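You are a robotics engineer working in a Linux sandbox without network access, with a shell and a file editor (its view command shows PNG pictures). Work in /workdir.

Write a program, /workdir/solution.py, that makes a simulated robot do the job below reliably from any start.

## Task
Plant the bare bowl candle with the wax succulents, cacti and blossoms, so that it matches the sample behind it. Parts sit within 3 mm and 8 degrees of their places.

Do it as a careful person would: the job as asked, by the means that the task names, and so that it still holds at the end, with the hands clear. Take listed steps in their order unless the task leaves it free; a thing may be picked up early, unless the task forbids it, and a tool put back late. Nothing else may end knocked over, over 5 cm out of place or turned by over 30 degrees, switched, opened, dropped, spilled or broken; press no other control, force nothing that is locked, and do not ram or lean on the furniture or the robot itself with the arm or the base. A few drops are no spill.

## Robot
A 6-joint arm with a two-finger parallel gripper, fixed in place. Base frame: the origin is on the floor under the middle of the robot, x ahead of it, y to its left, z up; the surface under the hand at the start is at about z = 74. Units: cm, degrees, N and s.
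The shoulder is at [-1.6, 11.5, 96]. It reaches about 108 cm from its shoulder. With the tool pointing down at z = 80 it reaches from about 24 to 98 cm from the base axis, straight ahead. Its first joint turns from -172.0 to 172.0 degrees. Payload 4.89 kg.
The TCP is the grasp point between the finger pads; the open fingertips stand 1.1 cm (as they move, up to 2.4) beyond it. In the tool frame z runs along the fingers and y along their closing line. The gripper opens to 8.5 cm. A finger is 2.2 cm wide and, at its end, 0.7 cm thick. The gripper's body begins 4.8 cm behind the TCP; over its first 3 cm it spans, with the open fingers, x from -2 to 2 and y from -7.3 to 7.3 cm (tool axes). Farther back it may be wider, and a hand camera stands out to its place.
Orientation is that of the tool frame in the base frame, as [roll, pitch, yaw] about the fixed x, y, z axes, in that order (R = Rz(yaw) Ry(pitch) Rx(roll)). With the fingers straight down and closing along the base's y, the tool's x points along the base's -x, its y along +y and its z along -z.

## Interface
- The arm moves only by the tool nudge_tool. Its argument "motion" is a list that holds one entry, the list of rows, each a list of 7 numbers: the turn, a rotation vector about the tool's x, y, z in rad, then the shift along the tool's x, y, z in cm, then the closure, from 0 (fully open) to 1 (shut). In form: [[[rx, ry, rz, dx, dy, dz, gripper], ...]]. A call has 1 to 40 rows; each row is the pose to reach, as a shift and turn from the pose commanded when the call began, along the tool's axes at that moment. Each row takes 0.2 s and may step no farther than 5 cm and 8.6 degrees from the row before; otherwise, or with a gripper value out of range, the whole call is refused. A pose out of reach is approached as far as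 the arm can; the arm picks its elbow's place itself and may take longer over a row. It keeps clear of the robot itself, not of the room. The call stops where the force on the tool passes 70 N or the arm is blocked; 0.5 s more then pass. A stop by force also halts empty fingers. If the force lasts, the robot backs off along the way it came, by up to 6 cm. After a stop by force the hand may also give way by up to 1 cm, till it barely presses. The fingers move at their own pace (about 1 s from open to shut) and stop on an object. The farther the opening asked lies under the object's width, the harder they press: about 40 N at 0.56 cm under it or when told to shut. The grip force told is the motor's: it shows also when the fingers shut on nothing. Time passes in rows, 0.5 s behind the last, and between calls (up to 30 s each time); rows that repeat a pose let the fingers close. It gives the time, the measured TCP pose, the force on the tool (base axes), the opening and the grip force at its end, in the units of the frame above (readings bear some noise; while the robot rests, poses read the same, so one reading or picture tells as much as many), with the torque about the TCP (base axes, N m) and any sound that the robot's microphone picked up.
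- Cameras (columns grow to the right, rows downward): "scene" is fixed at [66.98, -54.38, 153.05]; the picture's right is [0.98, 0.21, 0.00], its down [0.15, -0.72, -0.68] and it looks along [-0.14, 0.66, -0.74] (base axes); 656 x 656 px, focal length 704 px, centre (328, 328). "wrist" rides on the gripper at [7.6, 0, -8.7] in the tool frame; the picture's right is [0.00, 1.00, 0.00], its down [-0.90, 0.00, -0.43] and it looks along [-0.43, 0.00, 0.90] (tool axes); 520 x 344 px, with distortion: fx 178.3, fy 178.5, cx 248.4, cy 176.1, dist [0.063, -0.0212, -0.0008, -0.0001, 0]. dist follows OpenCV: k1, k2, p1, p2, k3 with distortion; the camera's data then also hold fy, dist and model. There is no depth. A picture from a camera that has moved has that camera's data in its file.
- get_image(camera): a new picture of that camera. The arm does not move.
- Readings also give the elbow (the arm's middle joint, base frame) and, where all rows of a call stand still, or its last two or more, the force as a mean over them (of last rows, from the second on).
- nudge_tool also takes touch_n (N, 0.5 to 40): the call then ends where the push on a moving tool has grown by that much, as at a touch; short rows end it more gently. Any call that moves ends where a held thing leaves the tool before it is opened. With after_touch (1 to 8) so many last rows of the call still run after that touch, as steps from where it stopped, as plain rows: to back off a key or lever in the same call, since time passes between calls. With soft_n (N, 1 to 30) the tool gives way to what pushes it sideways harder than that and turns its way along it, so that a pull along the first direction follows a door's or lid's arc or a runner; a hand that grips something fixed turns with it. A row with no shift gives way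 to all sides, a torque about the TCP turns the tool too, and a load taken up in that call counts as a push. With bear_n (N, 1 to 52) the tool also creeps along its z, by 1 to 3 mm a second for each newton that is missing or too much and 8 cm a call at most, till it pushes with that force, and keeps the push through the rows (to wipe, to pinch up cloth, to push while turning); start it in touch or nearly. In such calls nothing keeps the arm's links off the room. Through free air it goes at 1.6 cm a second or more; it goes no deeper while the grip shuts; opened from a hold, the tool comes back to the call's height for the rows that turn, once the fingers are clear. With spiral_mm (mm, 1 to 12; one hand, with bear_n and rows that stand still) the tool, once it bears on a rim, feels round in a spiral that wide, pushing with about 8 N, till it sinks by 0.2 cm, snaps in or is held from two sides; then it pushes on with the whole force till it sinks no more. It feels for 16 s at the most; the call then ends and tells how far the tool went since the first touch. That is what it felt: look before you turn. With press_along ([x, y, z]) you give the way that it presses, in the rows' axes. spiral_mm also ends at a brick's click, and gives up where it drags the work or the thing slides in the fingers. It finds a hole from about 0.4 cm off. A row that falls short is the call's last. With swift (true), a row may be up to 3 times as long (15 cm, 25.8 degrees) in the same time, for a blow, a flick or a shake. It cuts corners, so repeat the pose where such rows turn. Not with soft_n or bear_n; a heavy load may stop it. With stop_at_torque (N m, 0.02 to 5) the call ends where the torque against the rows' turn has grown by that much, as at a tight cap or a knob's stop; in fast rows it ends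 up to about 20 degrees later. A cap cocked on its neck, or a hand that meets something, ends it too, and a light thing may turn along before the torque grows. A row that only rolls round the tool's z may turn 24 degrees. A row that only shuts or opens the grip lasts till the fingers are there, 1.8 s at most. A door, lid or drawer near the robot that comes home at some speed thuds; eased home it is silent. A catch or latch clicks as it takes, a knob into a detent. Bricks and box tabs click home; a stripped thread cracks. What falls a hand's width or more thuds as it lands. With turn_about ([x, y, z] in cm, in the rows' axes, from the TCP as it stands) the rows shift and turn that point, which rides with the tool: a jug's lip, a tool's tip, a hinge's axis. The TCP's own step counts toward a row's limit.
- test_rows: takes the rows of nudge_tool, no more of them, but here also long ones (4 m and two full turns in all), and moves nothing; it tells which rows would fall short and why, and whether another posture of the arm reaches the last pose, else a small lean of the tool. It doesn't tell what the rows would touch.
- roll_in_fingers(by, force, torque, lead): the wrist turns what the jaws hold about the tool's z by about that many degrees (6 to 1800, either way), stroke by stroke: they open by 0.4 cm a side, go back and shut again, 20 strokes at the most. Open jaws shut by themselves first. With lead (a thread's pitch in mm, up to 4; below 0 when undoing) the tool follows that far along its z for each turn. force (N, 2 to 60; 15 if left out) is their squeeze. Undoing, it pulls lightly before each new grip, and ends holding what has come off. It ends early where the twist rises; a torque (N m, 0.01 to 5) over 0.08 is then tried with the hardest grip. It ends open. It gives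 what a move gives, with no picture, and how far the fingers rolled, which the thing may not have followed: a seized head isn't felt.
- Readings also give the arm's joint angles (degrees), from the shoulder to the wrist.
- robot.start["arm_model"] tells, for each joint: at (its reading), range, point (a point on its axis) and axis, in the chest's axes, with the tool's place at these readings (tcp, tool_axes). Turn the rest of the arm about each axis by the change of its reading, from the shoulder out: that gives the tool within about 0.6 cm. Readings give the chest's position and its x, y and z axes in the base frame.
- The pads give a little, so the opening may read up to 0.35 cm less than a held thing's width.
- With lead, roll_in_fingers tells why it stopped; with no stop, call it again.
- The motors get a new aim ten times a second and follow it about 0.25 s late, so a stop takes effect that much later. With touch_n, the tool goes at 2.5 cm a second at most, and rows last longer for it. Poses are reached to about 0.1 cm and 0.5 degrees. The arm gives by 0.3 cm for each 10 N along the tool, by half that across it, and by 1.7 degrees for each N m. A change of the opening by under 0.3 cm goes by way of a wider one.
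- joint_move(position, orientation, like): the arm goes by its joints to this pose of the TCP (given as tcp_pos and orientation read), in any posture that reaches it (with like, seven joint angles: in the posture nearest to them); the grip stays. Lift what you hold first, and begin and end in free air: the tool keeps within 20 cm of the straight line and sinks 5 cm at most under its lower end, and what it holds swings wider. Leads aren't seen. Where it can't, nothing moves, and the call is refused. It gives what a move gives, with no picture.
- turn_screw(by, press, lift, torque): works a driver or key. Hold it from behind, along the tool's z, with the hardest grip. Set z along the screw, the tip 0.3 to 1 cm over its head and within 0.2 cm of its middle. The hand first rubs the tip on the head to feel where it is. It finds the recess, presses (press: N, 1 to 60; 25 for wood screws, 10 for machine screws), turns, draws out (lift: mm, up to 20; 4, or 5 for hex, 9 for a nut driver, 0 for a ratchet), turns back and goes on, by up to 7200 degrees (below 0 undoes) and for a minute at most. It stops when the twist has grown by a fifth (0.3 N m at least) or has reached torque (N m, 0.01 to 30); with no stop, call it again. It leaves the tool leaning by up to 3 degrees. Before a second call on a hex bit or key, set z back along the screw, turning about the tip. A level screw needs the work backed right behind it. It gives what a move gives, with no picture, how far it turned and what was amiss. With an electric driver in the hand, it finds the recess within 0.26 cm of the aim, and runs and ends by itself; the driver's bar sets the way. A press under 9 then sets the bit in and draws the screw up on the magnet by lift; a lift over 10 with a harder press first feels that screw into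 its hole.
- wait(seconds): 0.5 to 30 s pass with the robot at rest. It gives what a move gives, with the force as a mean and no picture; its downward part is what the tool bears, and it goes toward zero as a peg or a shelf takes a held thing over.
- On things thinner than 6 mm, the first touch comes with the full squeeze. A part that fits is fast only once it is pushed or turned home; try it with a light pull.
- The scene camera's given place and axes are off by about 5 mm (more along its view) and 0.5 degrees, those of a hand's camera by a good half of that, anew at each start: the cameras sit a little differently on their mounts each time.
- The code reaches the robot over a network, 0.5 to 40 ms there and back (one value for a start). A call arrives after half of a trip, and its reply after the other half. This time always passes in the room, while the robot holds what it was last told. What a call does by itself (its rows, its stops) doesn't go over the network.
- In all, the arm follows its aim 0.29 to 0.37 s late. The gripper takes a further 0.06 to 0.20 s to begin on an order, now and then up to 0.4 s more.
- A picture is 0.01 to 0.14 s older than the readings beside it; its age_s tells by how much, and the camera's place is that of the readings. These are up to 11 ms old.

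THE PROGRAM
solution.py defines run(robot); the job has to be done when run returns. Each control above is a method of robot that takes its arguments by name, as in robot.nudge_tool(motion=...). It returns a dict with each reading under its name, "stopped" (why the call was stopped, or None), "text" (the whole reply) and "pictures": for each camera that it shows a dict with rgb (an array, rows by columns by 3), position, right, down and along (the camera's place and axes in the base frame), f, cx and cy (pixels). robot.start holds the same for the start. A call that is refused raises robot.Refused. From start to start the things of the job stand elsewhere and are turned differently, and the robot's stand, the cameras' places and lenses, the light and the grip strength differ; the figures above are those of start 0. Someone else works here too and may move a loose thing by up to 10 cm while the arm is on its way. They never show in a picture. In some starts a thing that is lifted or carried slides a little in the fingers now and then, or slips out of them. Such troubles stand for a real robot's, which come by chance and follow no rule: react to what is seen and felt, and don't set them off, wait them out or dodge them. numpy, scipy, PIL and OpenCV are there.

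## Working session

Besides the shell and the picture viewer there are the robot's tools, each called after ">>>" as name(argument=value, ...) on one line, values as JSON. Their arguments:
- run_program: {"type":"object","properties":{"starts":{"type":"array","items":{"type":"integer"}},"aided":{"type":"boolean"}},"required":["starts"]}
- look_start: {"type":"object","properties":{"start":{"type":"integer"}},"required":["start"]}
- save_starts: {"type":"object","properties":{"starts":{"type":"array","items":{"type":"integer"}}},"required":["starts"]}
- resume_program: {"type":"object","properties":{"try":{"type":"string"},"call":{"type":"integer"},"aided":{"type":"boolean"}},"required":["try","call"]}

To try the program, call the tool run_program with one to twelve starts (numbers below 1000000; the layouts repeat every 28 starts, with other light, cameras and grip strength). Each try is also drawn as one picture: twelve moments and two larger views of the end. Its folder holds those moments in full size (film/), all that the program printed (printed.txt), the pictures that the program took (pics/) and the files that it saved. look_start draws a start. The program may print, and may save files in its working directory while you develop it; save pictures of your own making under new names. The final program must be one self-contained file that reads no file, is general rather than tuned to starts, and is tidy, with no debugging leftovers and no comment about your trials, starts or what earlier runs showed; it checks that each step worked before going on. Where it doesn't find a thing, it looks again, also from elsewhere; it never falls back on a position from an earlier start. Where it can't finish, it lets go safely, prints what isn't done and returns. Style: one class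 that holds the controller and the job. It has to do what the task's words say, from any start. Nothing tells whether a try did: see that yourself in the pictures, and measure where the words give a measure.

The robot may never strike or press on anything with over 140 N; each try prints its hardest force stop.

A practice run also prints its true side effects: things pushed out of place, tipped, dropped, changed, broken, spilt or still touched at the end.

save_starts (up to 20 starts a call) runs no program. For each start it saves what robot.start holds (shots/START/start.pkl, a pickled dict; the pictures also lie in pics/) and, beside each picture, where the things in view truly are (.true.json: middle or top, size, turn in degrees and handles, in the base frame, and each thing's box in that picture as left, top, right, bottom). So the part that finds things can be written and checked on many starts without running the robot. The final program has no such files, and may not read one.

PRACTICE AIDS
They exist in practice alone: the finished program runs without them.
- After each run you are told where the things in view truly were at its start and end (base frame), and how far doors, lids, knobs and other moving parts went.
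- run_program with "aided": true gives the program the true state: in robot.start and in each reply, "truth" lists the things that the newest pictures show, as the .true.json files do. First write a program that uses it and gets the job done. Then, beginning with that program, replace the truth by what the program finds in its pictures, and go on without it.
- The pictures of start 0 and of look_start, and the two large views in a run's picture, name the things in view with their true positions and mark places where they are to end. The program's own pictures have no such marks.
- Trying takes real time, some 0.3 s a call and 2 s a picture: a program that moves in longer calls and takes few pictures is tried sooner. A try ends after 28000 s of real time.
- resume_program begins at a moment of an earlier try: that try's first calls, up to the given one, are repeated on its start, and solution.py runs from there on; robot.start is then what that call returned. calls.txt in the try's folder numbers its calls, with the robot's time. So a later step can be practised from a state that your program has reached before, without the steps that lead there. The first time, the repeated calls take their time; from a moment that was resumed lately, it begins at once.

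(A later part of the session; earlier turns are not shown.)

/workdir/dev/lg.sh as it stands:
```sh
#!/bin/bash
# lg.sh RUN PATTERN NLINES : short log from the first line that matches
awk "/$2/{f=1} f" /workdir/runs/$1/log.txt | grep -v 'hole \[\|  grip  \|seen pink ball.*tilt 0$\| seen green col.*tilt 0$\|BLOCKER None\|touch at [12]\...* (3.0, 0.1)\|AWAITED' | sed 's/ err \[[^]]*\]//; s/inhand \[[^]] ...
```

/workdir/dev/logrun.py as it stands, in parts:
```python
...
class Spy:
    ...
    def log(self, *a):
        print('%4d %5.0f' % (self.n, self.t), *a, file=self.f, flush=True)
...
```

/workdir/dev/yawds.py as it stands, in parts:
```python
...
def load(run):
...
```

```bash
cd /workdir; python3 - <<'E'
import pickle,numpy as np
for run,a,b,nm in (('020_start424',266,282,'pink blossom'),):
    d=pickle.load(open(f'runs/{run}/log.pkl','rb'))
    for t in d['trace']:
        if a<=t['n']<=b: q=t['truth'][nm]; print(t['n'],np.round((np.array(t['tcp'])-d['origin'])@d['axes'],2),np.round(t['ori']),t['w'],t['f'],q['centre'],q['yaw'],q['tilt'],t['kw'])
E
dev/lg.sh 020_start420 "SPIN red" 22; dev/lg.sh 020_start440 "seen red" 60
```

```text
266 [ 8.81 16.93  4.23] [180.   0. 180.] 3.23 [-0.6, -0.1, 0.0] [71.3, 11.0, 76.7] -90.0 0 {}
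268 [ 8.47 16.79  0.47] [-180.    0. -180.] 3.23 [0.2, 0.0, -0.3] [71.3, 11.0, 76.7] -90.0 0 {'touch_n': 6.0}
269 [ 8.57 17.06 -0.69] [ 180.   -0. -180.] 3.23 [0.2, -0.5, 0.4] [71.3, 11.0, 76.7] -90.0 0 {'touch_n': 5.0}
270 [ 8.57 17.03 -0.68] [ 180.   -0. -180.] 2.56 [-0.1, 0.1, -0.1] [71.3, 11.1, 76.8] -90.0 1 {}
271 [ 8.61 17.05  1.38] [-180.   -0.  180.] 2.56 [0.2, -0.3, 0.1] [71.4, 11.1, 78.8] -90.0 1 {}
272 [ 8.72 17.13  4.27] [-180.   -0. -180.] 2.56 [0.0, -0.2, 0.9] [71.5, 11.2, 81.7] -90.0 1 {}
273 [-0.04  0.15 15.06] [180.   0. 180.] 2.46 [0.3, -1.0, -0.6] [62.7, -5.8, 92.7] -122.0 1 {}
275 [-0.03  0.   10.57] [-180.    0. -180.] 2.46 [0.6, 0.2, 0.1] [62.8, -5.9, 88.3] -121.0 1 {'touch_n': 5.0}
276 [-0.03  0.02 10.7 ] [-180.    0. -180.] 2.46 [0.6, 0.6, 0.7] [62.8, -5.9, 88.4] -121.0 1 {}
277 [ 0.02 -0.08  8.29] [-180.    0. -180.] 2.46 [-0.6, 0.6, -1.1] [62.8, -6.0, 86.0] -121.0 1 {'touch_n': 3.0}
278 [ 0.02 -0.08  8.29] [-180.    0. -180.] 3.14 [-0.2, -0.5, 0.8] [62.8, -6.0, 85.9] -121.0 0 {}
279 [1.100e-01 1.000e-02 1.036e+01] [-180.    0. -180.] 3.14 [0.9, 0.6, 0.1] [62.8, -6.0, 85.9] -121.0 0 {}
280 [ 0.07 -0.12 14.86] [-180.   -0. -180.] 3.14 [0.6, 1.0, -0.1] [62.8, -6.0, 85.9] -121.0 0 {}
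282 [17.17  7.2  12.39] [180.  -0. 172.] 8.51 [0.4, 0.9, -1.1] [62.8, -6.0, 85.9] -121.0 0 {}
 118   SPIN red succulent -164 err -1 [-0.09, 0.37, 13.58]
 125   pick lean 0.0 gap 0.99 skew 0 w 3.60  tilt 1
 127   grip SLID u 0.27 cost 0.22 w 3.60  tilt 0
 129     touch at 2.00 () xy [0.13, -0.03] w 3.60  tilt 1
 131    text: the tool went since the first touch: [-0.12, 0.03, -1.12] | stopped in row 3: it sank and 
 134   put seat lean -0 gap 0.35 tilt 0 true tilt 0 yaw -2
 141 seen yellow succulent [-7.6, 17.1, -2.7] tilt 0 true tilt 0
 143   SPIN yellow succulent 0 err 0 [-0.33, 0.39, 13.95]
 150   pick lean 0.0 gap 0.89 skew 0 w 3.60  tilt 1
 154     touch at 0.90 () xy [-0.07, 0.02] w 3.60  tilt 1
 157   put seat lean -0 gap 0.35 tilt 0 true tilt 0 yaw 2
 164 seen green succulent [0.6, -16.99, -2.7] tilt 0 true tilt 0
 166   SPIN green succulent 2 err 2 [0.33, 0.36, 13.72]
 173   pick lean 0.0 gap 0.98 skew 0 w 3.62  tilt 2
 177     touch at 1.23 () xy [-0.03, -0.04] w 3.62  tilt 2
 180   put seat lean -0 gap 0.35 tilt 0 true tilt 0 yaw 4
 187 seen teal succulent [0.59, -25.97, -2.7] tilt 0 true tilt 0
 189   SPIN teal succulent 0 err 0 [0.27, 0.13, 13.84]
 196   pick lean 0.0 gap 0.91 skew 0 w 3.52  tilt 1
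 200     touch at 1.95 () xy [-0.01, 0.06] w 3.52  tilt 1
 205   put seat lean -0 gap 0.35 tilt 0 true tilt 0 yaw 1
 212 seen blue succulent [-9.38, -15.38, -3.47] tilt 49 true tilt 50
  85 seen red succulent [6.98, 19.97, -1.81] tilt 157 true tilt 158
  92   pick lean -54.0 gap 0.56 skew 0 w 3.57  tilt 159
  94   grip SLID u -0.27 cost 0.22 w 3.57  tilt 76
  99   put table lean 30 gap 0.27 tilt 73 true tilt 180 yaw -150
 105 seen red succulent [-20.22, 13.02, -2.88] tilt 176 true tilt 180
 112   pick lean -62.0 gap 0.51 skew 3 w 3.58  tilt 180
 119   put table lean 42 gap 0.35 tilt 73 true tilt 180 yaw -162
 125 seen red succulent [-20.53, 13.11, -2.87] tilt 178 true tilt 180
 132   pick lean 45.0 gap 0.49 skew 0 w 3.56  tilt 179
 139   put table lean -60 gap 0.19 tilt 73 true tilt 180 yaw 172
 145 seen red succulent [-20.5, 12.99, -2.91] tilt 176 true tilt 180
 152   pick lean -62.0 gap 0.49 skew 3 w 3.57  tilt 180
 159   put table lean 42 gap 0.35 tilt 73 true tilt 180 yaw 132
 165 seen red succulent [-19.5, 13.04, -2.86] tilt 178 true tilt 180
 172   pick lean -62.0 gap 0.53 skew 2 w 3.54  tilt 180
 179   put table lean 44 gap 0.32 tilt 73 true tilt 180 yaw -78
 185 seen red succulent [-19.49, 13.16, -2.86] tilt 177 true tilt 180
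 192   pick lean 45.0 gap 0.51 skew 1 w 3.57  tilt 180
 199   put table lean -59 gap 0.19 tilt 73 true tilt 50 yaw -19
 205 seen red succulent [-20.32, 8.45, -4.36] tilt 49 true tilt 50
 212   pick lean 0.0 gap 0.56 skew 0 w 3.49  tilt 50
 214   hole None
 216     touch at 1.85 () xy [0.0, -0.02] w 3.49  tilt 2
 220   put holder lean -49 gap 0.56 tilt 0 true tilt 0 yaw 106
 226 seen red succulent [-7.45, 26.04, -2.7] tilt 0 true tilt 0
 228   SPIN red succulent -106 err 0 [-0.31, -0.19, 14.15]
 235   pick lean 0.0 gap 0.97 skew 0 w 3.48  tilt 0
 239     touch at 1.94 () xy [0.02, 0.07] w 3.48  tilt 0
 243   put seat lean -0 gap 0.35 tilt 0 true tilt 0 yaw 0
 250 seen yellow succulent [-7.57, 17.1, -2.7] tilt 0 true tilt 0
 252   SPIN yellow succulent 0 err 0 [-0.48, -0.07, 14.27]
 259   pick lean 0.0 gap 0.90 skew 0 w 3.62  tilt 0
 263     touch at 1.99 () xy [-0.01, -0.04] w 3.62  tilt 1
 267   put seat lean -0 gap 0.35 tilt 0 true tilt 0 yaw 0
 274 seen green succulent [3.53, -11.36, -1.96] tilt 166 true tilt 166
 276   misfit 1.38
 279   PICK FAILED lean 0.0 gap 0.38 skew 0 
 285 seen green succulent [3.54, -11.36, -2.0] tilt 165 true tilt 166
 292   pick lean -9.0 gap 0.41 skew 0 w 3.47  tilt 166
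 299   put table lean -37 gap 0.36 tilt 137 true tilt 137 yaw -21
 305 seen green succulent [-20.11, -10.78, -3.07] tilt 138 true tilt 137
 312   pick lean -62.0 gap 0.42 skew 0 w 3.50  tilt 137
 319   put table lean 16 gap 0.42 tilt 60 true tilt 50 yaw 24
 325 seen green succulent [-20.2, -8.88, -4.25] tilt 49 true tilt 50
 332   pick lean -9.0 gap 0.51 skew 0 w 3.48  tilt 49
 336     touch at 0.99 () xy [-0.06, -0.07] w 3.48  tilt 4
 339   put holder lean 40 gap 0.51 tilt 0 true tilt 0 yaw 105
 345 seen green succulent [0.62, -16.98, -2.7] tilt 0 true tilt 0
 347   SPIN green succulent -106 err -1 [-0.16, 0.01, 13.97]
 354   pick lean 0.0 gap 0.88 skew 0 w 3.60  tilt 1
 358     touch at 0.88 () xy [-0.0, -0.01] w 3.60  tilt 0
 361   put seat lean -0 gap 0.35 tilt 0 true tilt 0 yaw 0
 368 seen teal succulent [0.55, -25.94, -2.7] tilt 0 true tilt 0
 370   SPIN teal succulent 0 err 0 [-0.15, -0.01, 14.31]
 377   pick lean 0.0 gap 0.91 skew 0 w 3.49  tilt 1
 381     touch at 1.91 () xy [-0.1, 0.02] w 3.49  tilt 1
 385   put seat lean -0 gap 0.35 tilt 0 true tilt 0 yaw 0
 392 seen blue succulent [-7.42, -16.94, -2.7] tilt 0 true tilt 0
 394   SPIN blue succulent 0 err 0 [-0.24, -0.02, 14.02]
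 401   pick lean 0.0 gap 1.11 skew 0 w 3.56  tilt 2
```

```bash
cd /workdir; ls; ls runs; wc -l src/*
```

```text
build.sh
dev
mont.py
pics
runs
shots
solution.py
src
start0
tab.py
tab2.py
002_start1
004_start0
005_start0
005_start1
006_start0
007_start0
008_start0
008_start1
008_start12
008_start13
008_start14
008_start15
008_start2
008_start20
008_start23
008_start26
008_start3
008_start6
009_start0
009_start26
009_start3
010_start4
011_start0
011_start12
011_start14
011_start16
011_start20
011_start23
011_start26
011_start3
012_start1
012_start10
012_start11
012_start13
012_start15
012_start17
012_start2
012_start5
012_start6
012_start7
012_start8
012_start9
013_start116
013_start130
013_start131
013_start133
013_start134
013_start136
013_start137
013_start139
014_start199
014_start200
014_start202
014_start210
014_start214
014_start215
014_start216
014_start217
014_start218
014_start220
014_start221
014_start223
015_start301
015_start302
015_start305
015_start308
015_start309
015_start312
015_start313
015_start315
016_start330
016_start333
016_start338
016_start341
016_start344
016_start345
016_start346
016_start347
017_start358
017_start361
017_start366
017_start369
017_start372
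017_start373
017_start374
017_start375
019_start400
019_start401
019_start402
019_start403
019_start404
019_start405
019_start406
019_start407
019_start408
019_start409
019_start410
019_start411
020_start420
020_start421
020_start423
020_start424
020_start426
020_start427
020_start440
020_start441
020_start442
020_start443
020_start445
020_start446
   36 src/10_head.py
   59 src/20_parts.py
  161 src/30_arm.py
  174 src/40_camera.py
   89 src/50_colour.py
  242 src/55_pose.py
  121 src/60_room.py
  142 src/70_plan.py
  343 src/80_job.py
    4 src/99_run.py
 1371 total
```

```bash
cd /workdir; cat src/10_head.py src/20_parts.py src/30_arm.py src/40_camera.py
```

```text
"""Plant the bare bowl candle so that it matches the sample behind it.

The hand camera is calibrated on the holes of the bowl.  Parts are found by colour and their
poses fitted to their outlines.  Parts that do not stand upright are turned over in steps and
stood in a holder.  Then succulents, cacti and blossoms are planted and checked in turn.
Lengths are in cm, angles in degrees.
"""
from types import SimpleNamespace as Record

import cv2
import numpy as np
from scipy.ndimage import gaussian_filter1d
from scipy.optimize import least_squares, linear_sum_assignment
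from scipy.spatial.transform import Rotation

UP = np.array([0.0, 0.0, 1.0])

# The arm's links and the hand camera (tool axes).
UPPER_ARM, FOREARM, SIDE_OFFSET, WRIST_OFFSET, TOOL_LENGTH = 42.5, 39.2, 13.4, 10.0, 24.2
FULL_OPENING = 8.5
CAMERA_PLACE = np.array([7.6, 0.0, -8.7])
CAMERA_AXIS = np.array([-0.43, 0.0, 0.903])

# The rough height of the wax above the floor; it is measured at the start.
WAX_LEVEL = 79.0

# The kit, from the middle of the wax: x toward the sample, y to the left, z up.
RING_RADIUS, WAX_RADIUS, BOWL_RADIUS, BOWL_TOP = 6.6, 9.4, 10.0, 0.5
BOARD_X, BOARD_Y, BOARD_TOP, TABLE_TOP = (-13.5, 12.5), (-34.0, 34.0), -4.3, -5.2
TABLE_X, TABLE_Y = (-44.0, 37.0), (-62.0, 62.0)
HOLDERS = [(-7.5, -17), (0.5, -17), (8.5, -17), (0.5, -26),
           (-7.5, 17), (0.5, 17), (-7.5, 26), (0.5, 26), (8.5, 26)]
HOLDER_RADIUS, HOLDER_TOP = 1.2, -2.7
POSTS = [(-7.5, -26), (8.5, 17)]
POST_RADIUS, POST_TOP = 0.65, -2.9
SAMPLE_WAX, PLINTH_HALF, PLINTH_TOP = 3.1, 10.2, -1.2


# Colours of the wax: lowest and highest hue, least saturation.
COLOURS = {"red": (-12, 6, 0.42), "orange": (18, 35, 0.55), "yellow": (39, 64, 0.42),
           "green": (92, 150, 0.33), "teal": (160, 192, 0.37), "blue": (198, 230, 0.35),
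           "purple": (248, 295, 0.26), "pink": (-48, -12, 0.27)}
CLAY, DARK = len(COLOURS), len(COLOURS) + 1
WAX_COLOUR = np.array([1.0, 0.96, 0.86])

# The kinds of part.  Heights count along the axis from the base, where the stem begins.
# stage: its turn in the job; profile: (radius, height) of the body; top: where its wick begins;
# waists: where it can be gripped; depths: how far the fingertips may pass a waist; shifts: how far
# beside the middle of the pads the waist may sit; skew: how far off square the fingers may close;
# rests: for tilts at which it can be laid down, how many moves it still takes from there;
# face: the stretch of the profile that shows its leaves or ribs; repeats: how often these repeat in a turn.
STEM, STEM_RADIUS, WICK = 1.2, 0.25, 1.75
SUCCULENT = Record(name="succulent", stage=0, width=3.56, top=2.3, stem=STEM, wick=0.0,
                   profile=np.array([(1.1, 0.0), (1.8, 0.58), (1.8, 1.33), (0.76, 2.3)]),
                   waists=(0.95,), depths=(0.33, 0.6, 0.9), shifts=(0.0, -0.45, 0.45), skew=36,
                   rests={49: 2.0, 60: 2.05, 73: 2.3, 137: 3.3}, face=((0.5, 2.05), (1.8, 1.1)), repeats=1)
BALL = Record(name="ball cactus", stage=1, width=3.67, top=3.0, stem=STEM, wick=WICK,
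              profile=np.array([(1.4, 0.0), (1.85, 0.9), (1.85, 1.55), (1.45, 2.55), (0.7, 3.0)]),
              waists=(1.3,), depths=(0.5, 0.8, 1.1), shifts=(0.0, -0.45, 0.45), skew=90,
              rests={43: 3.2, 90: 2.0, 112: 3.0}, face=((1.45, 2.2), (1.85, 1.4)), repeats=14)
COLUMN = Record(name="column cactus", stage=1, width=2.93, top=6.2, stem=STEM, wick=WICK,
                profile=np.array([(1.3, 0.0), (1.5, 0.8), (1.5, 5.2), (0.7, 6.2)]),
                waists=(3.8, 2.9, 4.8, 2.0, 1.1), depths=(0.4, 0.8), shifts=(0.0, -0.45, 0.45), skew=18,
                rests={55: 3.0, 90: 2.0}, face=((1.2, 5.3), (1.5, 4.9)), repeats=14)
BLOSSOM = Record(name="blossom", stage=2, width=2.56, top=0.9, stem=0.0, wick=0.0,
                 profile=np.array([(0.6, 0.0), (1.3, 0.15), (1.3, 0.4), (0.5, 0.9)]),
                 waists=(0.3,), depths=(0.15, 0.4), shifts=(0.0, -0.45, 0.45, -0.75, 0.75), skew=16,
                 rests={0: 1.0, 40: 1.2, 60: 1.4, 73.5: 1.6}, face=((0.7, 0.6), (1.3, 0.3)), repeats=1)

# The parts: colour, kind, and how far the coloured outline reaches from the base, every 15 degrees
# from down to up.  While the white blossom lies face up, it is followed by its yellow hub.
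HUB_OUTLINE = [-0.5, -0.38, -0.22, -0.04, 0.13, 0.29, 0.48, 0.63, 0.76, 0.83, 0.87, 0.86, 0.8]
PETAL_OUTLINE = [0.0, 0.3, 0.6, 0.85, 1.08, 1.22, 1.33, 1.38, 1.34, 1.21, 1.04, 0.9, 0.85]
BALL_OUTLINE = [-0.05, 0.15, 0.48, 0.86, 1.1, 1.43, 1.77, 2.11, 2.41, 2.7, 2.97, 3.06, 3.08]
PARTS = [
    ("red", SUCCULENT, [-0.1, 0.1, 0.33, 0.58, 0.95, 1.5, 1.94, 2.25, 2.38, 2.34, 2.41, 2.42, 2.42]),
    ("yellow", SUCCULENT, [0.05, 0.29, 0.52, 0.89, 1.37, 1.65, 1.88, 2.04, 1.97, 1.97, 2.06, 2.1, 2.15]),
    ("green", SUCCULENT, [0.0, 0.26, 0.46, 0.61, 1.0, 1.53, 1.89, 2.1, 2.22, 2.21, 2.19, 2.26, 2.3]),
    ("teal", SUCCULENT, [-0.05, 0.2, 0.46, 0.68, 1.08, 1.45, 1.78, 1.95, 1.96, 1.98, 2.14, 2.22, 2.22]),
    ("blue", SUCCULENT, [-0.05, 0.18, 0.39, 0.65, 1.07, 1.58, 1.95, 2.17, 2.27, 2.31, 2.29, 2.27, 2.27]),
    ("purple", SUCCULENT, [0.05, 0.27, 0.48, 0.78, 1.24, 1.65, 1.96, 2.17, 2.19, 2.14, 2.15, 2.2, 2.22]),
    ("orange", BALL, BALL_OUTLINE),
    ("pink", BALL, BALL_OUTLINE),
    ("green", COLUMN, [-0.15, 0.1, 0.41, 0.71, 0.89, 1.14, 1.46, 2.68, 3.85, 4.89, 5.7, 6.14, 6.22]),
    ("pink", BLOSSOM, PETAL_OUTLINE),
    ("white", BLOSSOM, PETAL_OUTLINE)]
SLOPES = np.arange(-90, 91, 15)
SPINS = np.arange(-180, 180, 2)
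CONES = np.array([np.cos(np.radians(SLOPES)), np.sin(np.radians(SLOPES))])

# Handling: room beside a part for each open finger, how far under its width the grip is asked,
# the height from which a part or its place is approached, and the leans that the hand can take.
FINGER_ROOM, SQUEEZE, HOVER = 0.35, 0.62, 5.0
LEANS = np.array([-62, -54, -45, -36, -27, -18, -9, 0, 9, 18, 27, 36, 45])
MOST_MOVES = 24


class Planter:
    """Controller and job."""

    def __init__(self, robot):
        self.robot = robot
        self.base = np.array(robot.start["arm_model"]["point"][0]) + robot.start["chest position"]
        self.read(robot.start)
        self.aim, self.aim_turn, self.wanted_turn = self.tcp, self.turn, self.turn
        self.opening = FULL_OPENING
        self.camera_fix, self.gains = np.zeros(6), np.ones(3)
        self.origin, self.axes = None, np.eye(3)
        self.bowl_shift, self.bowl_twist = np.zeros(3), 0.0
        self.sample = None
        self.held = None
        self.parts = [self.make_part(*entry) for entry in PARTS]

    @staticmethod
    def make_part(colour, kind, outline):
        """The record of a part; its guises are the coloured shapes by which it is known in pictures."""
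        shapes = [("yellow", HUB_OUTLINE)] * (colour == "white") + [(colour, outline)]
        guises = [Record(colour=hue, outline=shape, reach=0.55 + 1.2 * np.hypot(shape[6], 0.4 * kind.top))
                  for hue, shape in shapes]
        return Record(name=f"{colour} {kind.name}", colour=colour, kind=kind, guises=guises, guise=guises[0],
                      hole=None, carrier=None, pattern=None, base=None, axis=UP, spin=0.0,
                      done=False, moves=0, doubts=0, missed=[])

    # ------------------------------------------------------------------ geometry

    @staticmethod
    def unit(v):
        return v / np.maximum(np.linalg.norm(v, axis=-1, keepdims=True), 1e-9)

    @staticmethod
    def wrap(angle):
        return (angle + 180.0) % 360.0 - 180.0

    @staticmethod
    def bearing(v):
        return float(np.degrees(np.arctan2(v[1], v[0])))

    @staticmethod
    def direction(heading, tilt=90.0):
        """Unit vector that is tilted from the vertical toward a heading."""
        h, t = np.broadcast_arrays(np.radians(heading), np.radians(tilt))
        return np.stack([np.cos(h) * np.sin(t), np.sin(h) * np.sin(t), np.cos(t)], -1)

    @staticmethod
    def tilt_of(axis):
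        return float(np.degrees(np.arccos(np.clip(axis[2], -1, 1))))

    def frame(self, heading, lean):
        """Tool axes: the camera's side faces the heading and the hand leans toward it."""
        heading, lean = np.broadcast_arrays(heading, lean)
        return np.stack([self.direction(heading, lean + 90.0), self.direction(heading - 90.0),
                         -self.direction(heading, lean)], -1)

    def attitude(self, turn):
        """Heading and lean of tool axes."""
        return self.bearing(turn[:, 1]) + 90.0, float(np.degrees(np.arctan2(-turn[2, 0], -turn[2, 2])))

    def to_world(self, kit_point):
        return self.origin + np.asarray(kit_point, float) @ self.axes.T

    def to_kit(self, point):
        return (np.asarray(point, float) - self.origin) @ self.axes

    def homeward(self, point):
        """The heading that puts the last joint in the middle of its range."""
        d = np.asarray(point)[:2] - self.base[:2]
        return self.bearing(-d) - np.degrees(np.arcsin(SIDE_OFFSET / max(np.hypot(*d), 15.0)))

    # ------------------------------------------------------------------ arm

    def posture(self, tcp, turn, spare=0.6):
        """For poses of the tool: if they are in reach, the last joint's angle, the wrist's links."""
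        wrist = tcp - TOOL_LENGTH * turn[..., 2]
        d = wrist - self.base
        reach = np.hypot(d[..., 0], d[..., 1])
        swing = np.arctan2(d[..., 1], d[..., 0]) - np.arcsin(SIDE_OFFSET / np.maximum(reach, SIDE_OFFSET))
        side = self.direction(np.degrees(swing) + 90.0)
        link = self.unit(np.cross(turn[..., 2], side))
        bend = np.degrees(np.arccos(np.clip((turn[..., 2] * side).sum(-1), -1, 1)))
        middle = wrist - WRIST_OFFSET * link
        inner = middle - SIDE_OFFSET * side
        span = np.linalg.norm(inner - self.base, axis=-1)
        roll = np.degrees(np.arctan2((link * turn[..., 1]).sum(-1), -(link * turn[..., 0]).sum(-1)))
        fine = (reach > 28.0) & (bend > 24.0) & (bend < 148.0) & (np.abs(roll) < 168.0) \
            & (span > 24.0) & (span < UPPER_ARM + FOREARM - spare)
        return Record(fine=fine, roll=roll, links=np.stack([wrist, middle, inner], -2))

    def within_reach(self, tcp, turn):
        """The nearest point on the line to the base that the tool reaches with these axes."""
        shifts = np.outer(np.arange(0, 40, 0.5), [1, -1]).reshape(-1, 1)
        points = tcp + shifts * self.direction(self.bearing(self.base - tcp))
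        return points[self.posture(points, turn, spare=1.0).fine.argmax()]

    def read(self, reply):
        self.reply = reply
        self.tcp = np.array(reply["tcp_pos"], float)
        self.turn = Rotation.from_euler("xyz", reply["orientation"], degrees=True).as_matrix()
        self.width = reply["grip_width"]

    def leg(self, start, goal, step):
        """Poses along a straight line; the hand turns the way that the last joint allows."""
        (p0, turn0), (p1, turn1) = start, goal
        (h0, l0), (h1, l1) = self.attitude(turn0), self.attitude(turn1)
        home0, home1 = self.homeward(p0), self.homeward(p1)
        rough = self.wrap(home1 - home0) - (self.posture(p1, turn1).roll - self.posture(p0, turn0).roll)
        swing = rough + self.wrap(h1 - h0 - rough)
        count = int(np.ceil(max(np.linalg.norm(p1 - p0) / step, np.hypot(swing, l1 - l0) / 7.9, 1)))
        return [(p0 + s * (p1 - p0), self.frame(h0 + s * swing, l0 + s * (l1 - l0)))
                for s in np.arange(1, count + 1) / count]

    def follow(self, poses, **options):
        """Run through the poses; False if the arm was stopped or fell short.

        Rows count from the commanded pose, which is tracked as the aim and drawn toward the readings.
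        """
        closure = float(np.clip(1 - self.opening / FULL_OPENING, 0, 1))
        for first in range(0, len(poses), 39):
            batch = poses[first:first + 39]
            rows = [[*map(float, Rotation.from_matrix(self.aim_turn.T @ turn).as_rotvec()),
                     *map(float, self.aim_turn.T @ (p - self.aim)), closure] for p, turn in batch + batch[-1:]]
            self.read(self.robot.nudge_tool(motion=[rows], **options))
            end, end_turn = batch[-1]
            offset, twist = self.tcp - end, Rotation.from_matrix(end_turn.T @ self.turn).as_rotvec()
            short = self.reply["stopped"] or "bear_n" in options \
                or np.linalg.norm(offset) > 1.5 or np.linalg.norm(twist) > 0.06
            gain = 1.0 if short or np.linalg.norm(offset) > 0.25 else 0.4
            self.aim, self.aim_turn = end + gain * offset, end_turn @ Rotation.from_rotvec(gain * twist).as_matrix()
            self.wanted_turn = end_turn
            if short:
                if np.linalg.norm(twist) > 0.06:
                    self.wanted_turn = self.turn
                return False
        return True

    def move(self, tcp, turn=None, step=4.6, rest=0, **options):
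        goal = (np.asarray(tcp, float), self.wanted_turn if turn is None else turn)
        poses = self.leg((self.aim, self.aim_turn), goal, step)
        return self.follow(poses + poses[-1:] * rest, **options)

    def stay(self, rows, **options):
        wanted_turn = self.wanted_turn
        self.follow([(self.aim, self.aim_turn)] * rows, **options)
        self.wanted_turn = wanted_turn

    def unfold(self):
        """Get out of a posture in which the arm is stuck: rise, then go by the joints to an upright pose."""
        level = self.origin[2] + 24
        self.move(np.r_[self.aim[:2], max(level, self.aim[2])], step=2.0)
        place = self.base + 55 * self.direction(self.bearing(self.aim - self.base))
        place[2], turn = level + 4, self.frame(self.homeward(place), 0)
        if self.tcp[2] < level - 10:
            raise RuntimeError("the arm is stuck")
        angles = Rotation.from_matrix(turn).as_euler("xyz", degrees=True)
        like = [self.bearing(place - self.base), *self.robot.start["joint angles"][1:6], 0.0]
        self.read(self.robot.joint_move(position=place.tolist(), orientation=angles.tolist(), like=like))
        self.aim, self.aim_turn, self.wanted_turn = self.tcp, self.turn, turn

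    # ------------------------------------------------------------------ cameras

    def make_view(self, picture, on_hand):
        view = Record(rgb=np.ascontiguousarray(picture["rgb"]), on_hand=on_hand,
                      told_place=np.array(picture["position"], float),
                      told_axes=np.column_stack([picture[k] for k in ("right", "down", "along")]),
                      focal=np.array([picture["f"], picture.get("fy", picture["f"])], float),
                      centre=np.array([picture["cx"], picture["cy"]], float),
                      dist=np.array(picture.get("dist", np.zeros(5)), float),
                      maps=None, blobs={})
        return self.fix_view(view, self.camera_fix if on_hand else np.zeros(6))

    @staticmethod
    def fix_view(view, fix):
        view.place = view.told_place + view.told_axes @ fix[:3]
        view.axes = view.told_axes @ Rotation.from_rotvec(fix[3:]).as_matrix()
        return view

    def look(self, camera="wrist"):
        return self.make_view(self.robot.get_image(camera=camera)["pictures"][camera], camera == "wrist")

    @staticmethod
    def project(view, points):
        q = (np.asarray(points, float) - view.place) @ view.axes
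        xy = np.clip(q[..., :2] / np.maximum(q[..., 2:], 0.5), -2.0, 2.0)
        x, y, r2 = xy[..., 0], xy[..., 1], (xy ** 2).sum(-1)
        k1, k2, p1, p2, k3 = view.dist
        r2 = np.minimum(r2, 3.2)
        gain = 1 + r2 * (k1 + r2 * (k2 + r2 * k3))
        return view.centre + view.focal * np.stack([x * gain + 2 * p1 * x * y + p2 * (r2 + 2 * x * x),
                                                    y * gain + 2 * p2 * x * y + p1 * (r2 + 2 * y * y)], -1)

    def rays(self, view, pixels):
        matrix = np.array([[view.focal[0], 0, view.centre[0]], [0, view.focal[1], view.centre[1]], [0, 0, 1]])
        xy = cv2.undistortPoints(np.asarray(pixels, float).reshape(-1, 1, 2), matrix, view.dist)[:, 0]
        return self.unit(np.c_[xy, np.ones(len(xy))] @ view.axes.T)

    def on_level(self, view, pixels, z):
        rays = self.rays(view, pixels)
        return view.place + rays * ((z - view.place[2]) / np.minimum(rays[:, 2:], -0.05))

    @staticmethod
    def sample_image(image, pixels):
        """Values of an image at pixel positions; zero outside it."""
        flat = np.asarray(pixels, np.float32).reshape(-1, 2)
        padded = np.vstack([flat, np.zeros((-len(flat) % 256, 2), np.float32)]).reshape(-1, 256, 2)
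        values = cv2.remap(image, padded, None, cv2.INTER_LINEAR).reshape((-1,) + image.shape[2:])
        return values[:len(flat)].reshape(np.shape(pixels)[:-1] + image.shape[2:])

    def aim_camera(self, target, heading, lean, distance):
        turn = self.frame(heading, lean)
        return target - turn @ (CAMERA_AXIS * distance + CAMERA_PLACE), turn

    # ------------------------------------------------------------------ the bowl

    @staticmethod
    def dark_spots(view):
        """Centres of small dark spots on a bright, even ground."""
        grey = cv2.GaussianBlur(view.rgb.astype(np.float32).mean(2), (0, 0), 0.6)
        ground = cv2.morphologyEx(grey, cv2.MORPH_CLOSE, cv2.getStructuringElement(cv2.MORPH_ELLIPSE, (15, 15)))
        depth = np.clip(1 - grey / np.maximum(ground, 1.0) - 0.18, 0, None)
        count, labels, stats, _ = cv2.connectedComponentsWithStats((depth > 0).astype(np.uint8))
        spots = []
        for i in range(1, count):
            x, y, w, h, area = stats[i]
            if area < 3 or max(w, h) > 16 or max(w, h) > 2.4 * min(w, h) or min(x, y) < 3:
                continue
            around = grey[y - 3:y + h + 3, x - 3:x + w + 3]
            border = np.r_[around[0], around[-1], around[:, 0], around[:, -1]]
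            weight = depth[y:y + h, x:x + w] * (labels[y:y + h, x:x + w] == i)
            if around.shape == (h + 6, w + 6) and border.min() > max(0.72 * border.max(), 60) and weight.max() > 0.08:
                spots.append([x + weight.sum(0) @ np.arange(w) / weight.sum(),
                              y + weight.sum(1) @ np.arange(h) / weight.sum()])
        return np.array(spots).reshape(-1, 2)

    def hole_pattern(self, middle, heading):
        """The eight holes of the ring, then the middle one."""
        return np.vstack([middle + RING_RADIUS * self.direction(heading + 22.5 + 45 * np.arange(8)), middle])

    def holes(self):
        """The holes of the bowl as it now stands."""
        return self.hole_pattern(self.origin + self.bowl_shift, self.bearing(self.axes[:, 0]) + self.bowl_twist)

    def match_holes(self, view, z):
        """The bowl's middle and heading if the view shows its pattern of holes, else None."""
        spots = self.dark_spots(view)
        if len(spots) < 6:
            return None
        points = self.on_level(view, spots, z)
        best = None
        for middle in points:
            offsets = points - middle
            radii = np.linalg.norm(offsets, axis=1)
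            for i in np.flatnonzero(np.abs(radii / RING_RADIUS - 1) < 0.2):
                heading = self.bearing(offsets[i]) - 22.5
                holes = self.hole_pattern(np.zeros(3), heading) * radii[i] / RING_RADIUS
                gaps = np.linalg.norm(holes[:, None] - offsets[None], axis=2).min(1)
                score = np.clip(1 - (gaps / 0.7) ** 2, 0, None).sum()
                if score > 5.2 and (best is None or score > best.score):
                    best = Record(score=score, middle=middle, heading=heading)
        return best

    def find_bowl(self):
        """Find the bowl roughly: in the fixed camera, else with the hand's from several places."""
        found = self.match_holes(self.look("scene"), WAX_LEVEL)
        for swing in (0, 35, -35, 70, -70):
            if found:
                break
            place = self.base + 52 * self.direction(swing) + 13 * UP
            self.move(place, self.frame(self.homeward(place), 0), rest=1)
            found = self.match_holes(self.look(), WAX_LEVEL) or self.match_holes(self.look("scene"), WAX_LEVEL)
        if not found:
            raise RuntimeError("the bare bowl was not found")
        return found.middle

    def view_holes(self, middle, swing):
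        """Look at the bowl from several sides: its rough place and heading, and the holes seen in each view."""
        home = self.homeward(middle) + swing
        sights, heading = [], None
        for swing, lean, distance in ((0, 0, 30), (-75, 0, 22), (-20, -22, 24), (70, 0, 22), (15, 24, 25)):
            tcp, turn = self.aim_camera(middle, home + swing, lean, distance)
            if not self.posture(tcp, turn).fine or not self.move(tcp, turn, rest=2):
                continue
            view = self.look()
            found = self.match_holes(view, middle[2])
            if found:
                heading = found.heading if heading is None else heading
                middle = found.middle
                spots = self.dark_spots(view)
                holes = self.project(view, self.hole_pattern(middle, heading))
                gaps = np.linalg.norm(holes[:, None] - spots[None], axis=2)
                seen = np.flatnonzero(gaps.min(1) < 12)
                sights.append(Record(view=view, holes=seen, spots=spots[gaps.argmin(1)[seen]]))
        return middle, heading, sights

    def calibrate(self):
        """Fit the bowl's place and the hand camera's mount to the holes as seen from several sides."""
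        def misses(x):
            holes = self.hole_pattern(x[:3], x[3])
            errors = [(self.project(self.fix_view(s.view, x[4:]), holes[s.holes]) - s.spots).ravel() for s in sights]
            return np.concatenate(errors + [0.1 * x[4:] / [0.3, 0.3, 0.3, 0.006, 0.006, 0.006]])

        for swing in (0, 25, -25):
            middle, heading, sights = self.view_holes(self.find_bowl(), swing)
            if len(sights) < 3:
                continue
            fit = least_squares(misses, np.r_[middle, heading, np.zeros(6)], loss="soft_l1", f_scale=0.3)
            if np.percentile(np.abs(fit.fun), 90) < 0.8:
                self.origin, self.camera_fix = fit.x[:3] - 0.05 * UP, fit.x[4:]
                views = [self.fix_view(sight.view, self.camera_fix) for sight in sights]
                self.orient_board(views, fit.x[3])
                self.balance_white(views)
                return views
        raise RuntimeError("the hand camera could not be calibrated on the holes of the bowl")

    def orient_board(self, views, heading):
        """Of the headings that the holes allow, take the one that fits the board's long side."""
        along = np.r_[np.linspace(-32, -13, 14), np.linspace(13, 32, 14)]
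        inside = np.array([(x, y, BOARD_TOP) for x in (-11.5, -4, 4, 10.5) for y in along])
        outside = np.array([(x, y, TABLE_TOP) for x in (-20, -16, 16) for y in along])
        best = None
        for candidate in heading + 45 * np.arange(8):
            if abs(self.wrap(candidate - self.bearing(self.origin - self.base))) > 90:
                continue
            self.axes = Rotation.from_euler("z", candidate, degrees=True).as_matrix()
            green = []
            for points in (inside, outside):
                rgb = np.vstack([self.sample_image(v.rgb, self.project(v, self.to_world(points))) for v in views])
                rgb = rgb[rgb.max(1) > 60].astype(float)
                green.append(np.mean(np.clip((2 * rgb[:, 1] - rgb[:, 0] - rgb[:, 2]) / rgb.sum(1), -0.1, 0.15)))
            if best is None or green[1] - green[0] > best[0]:
                best = green[1] - green[0], self.axes
        self.axes = best[1]
```

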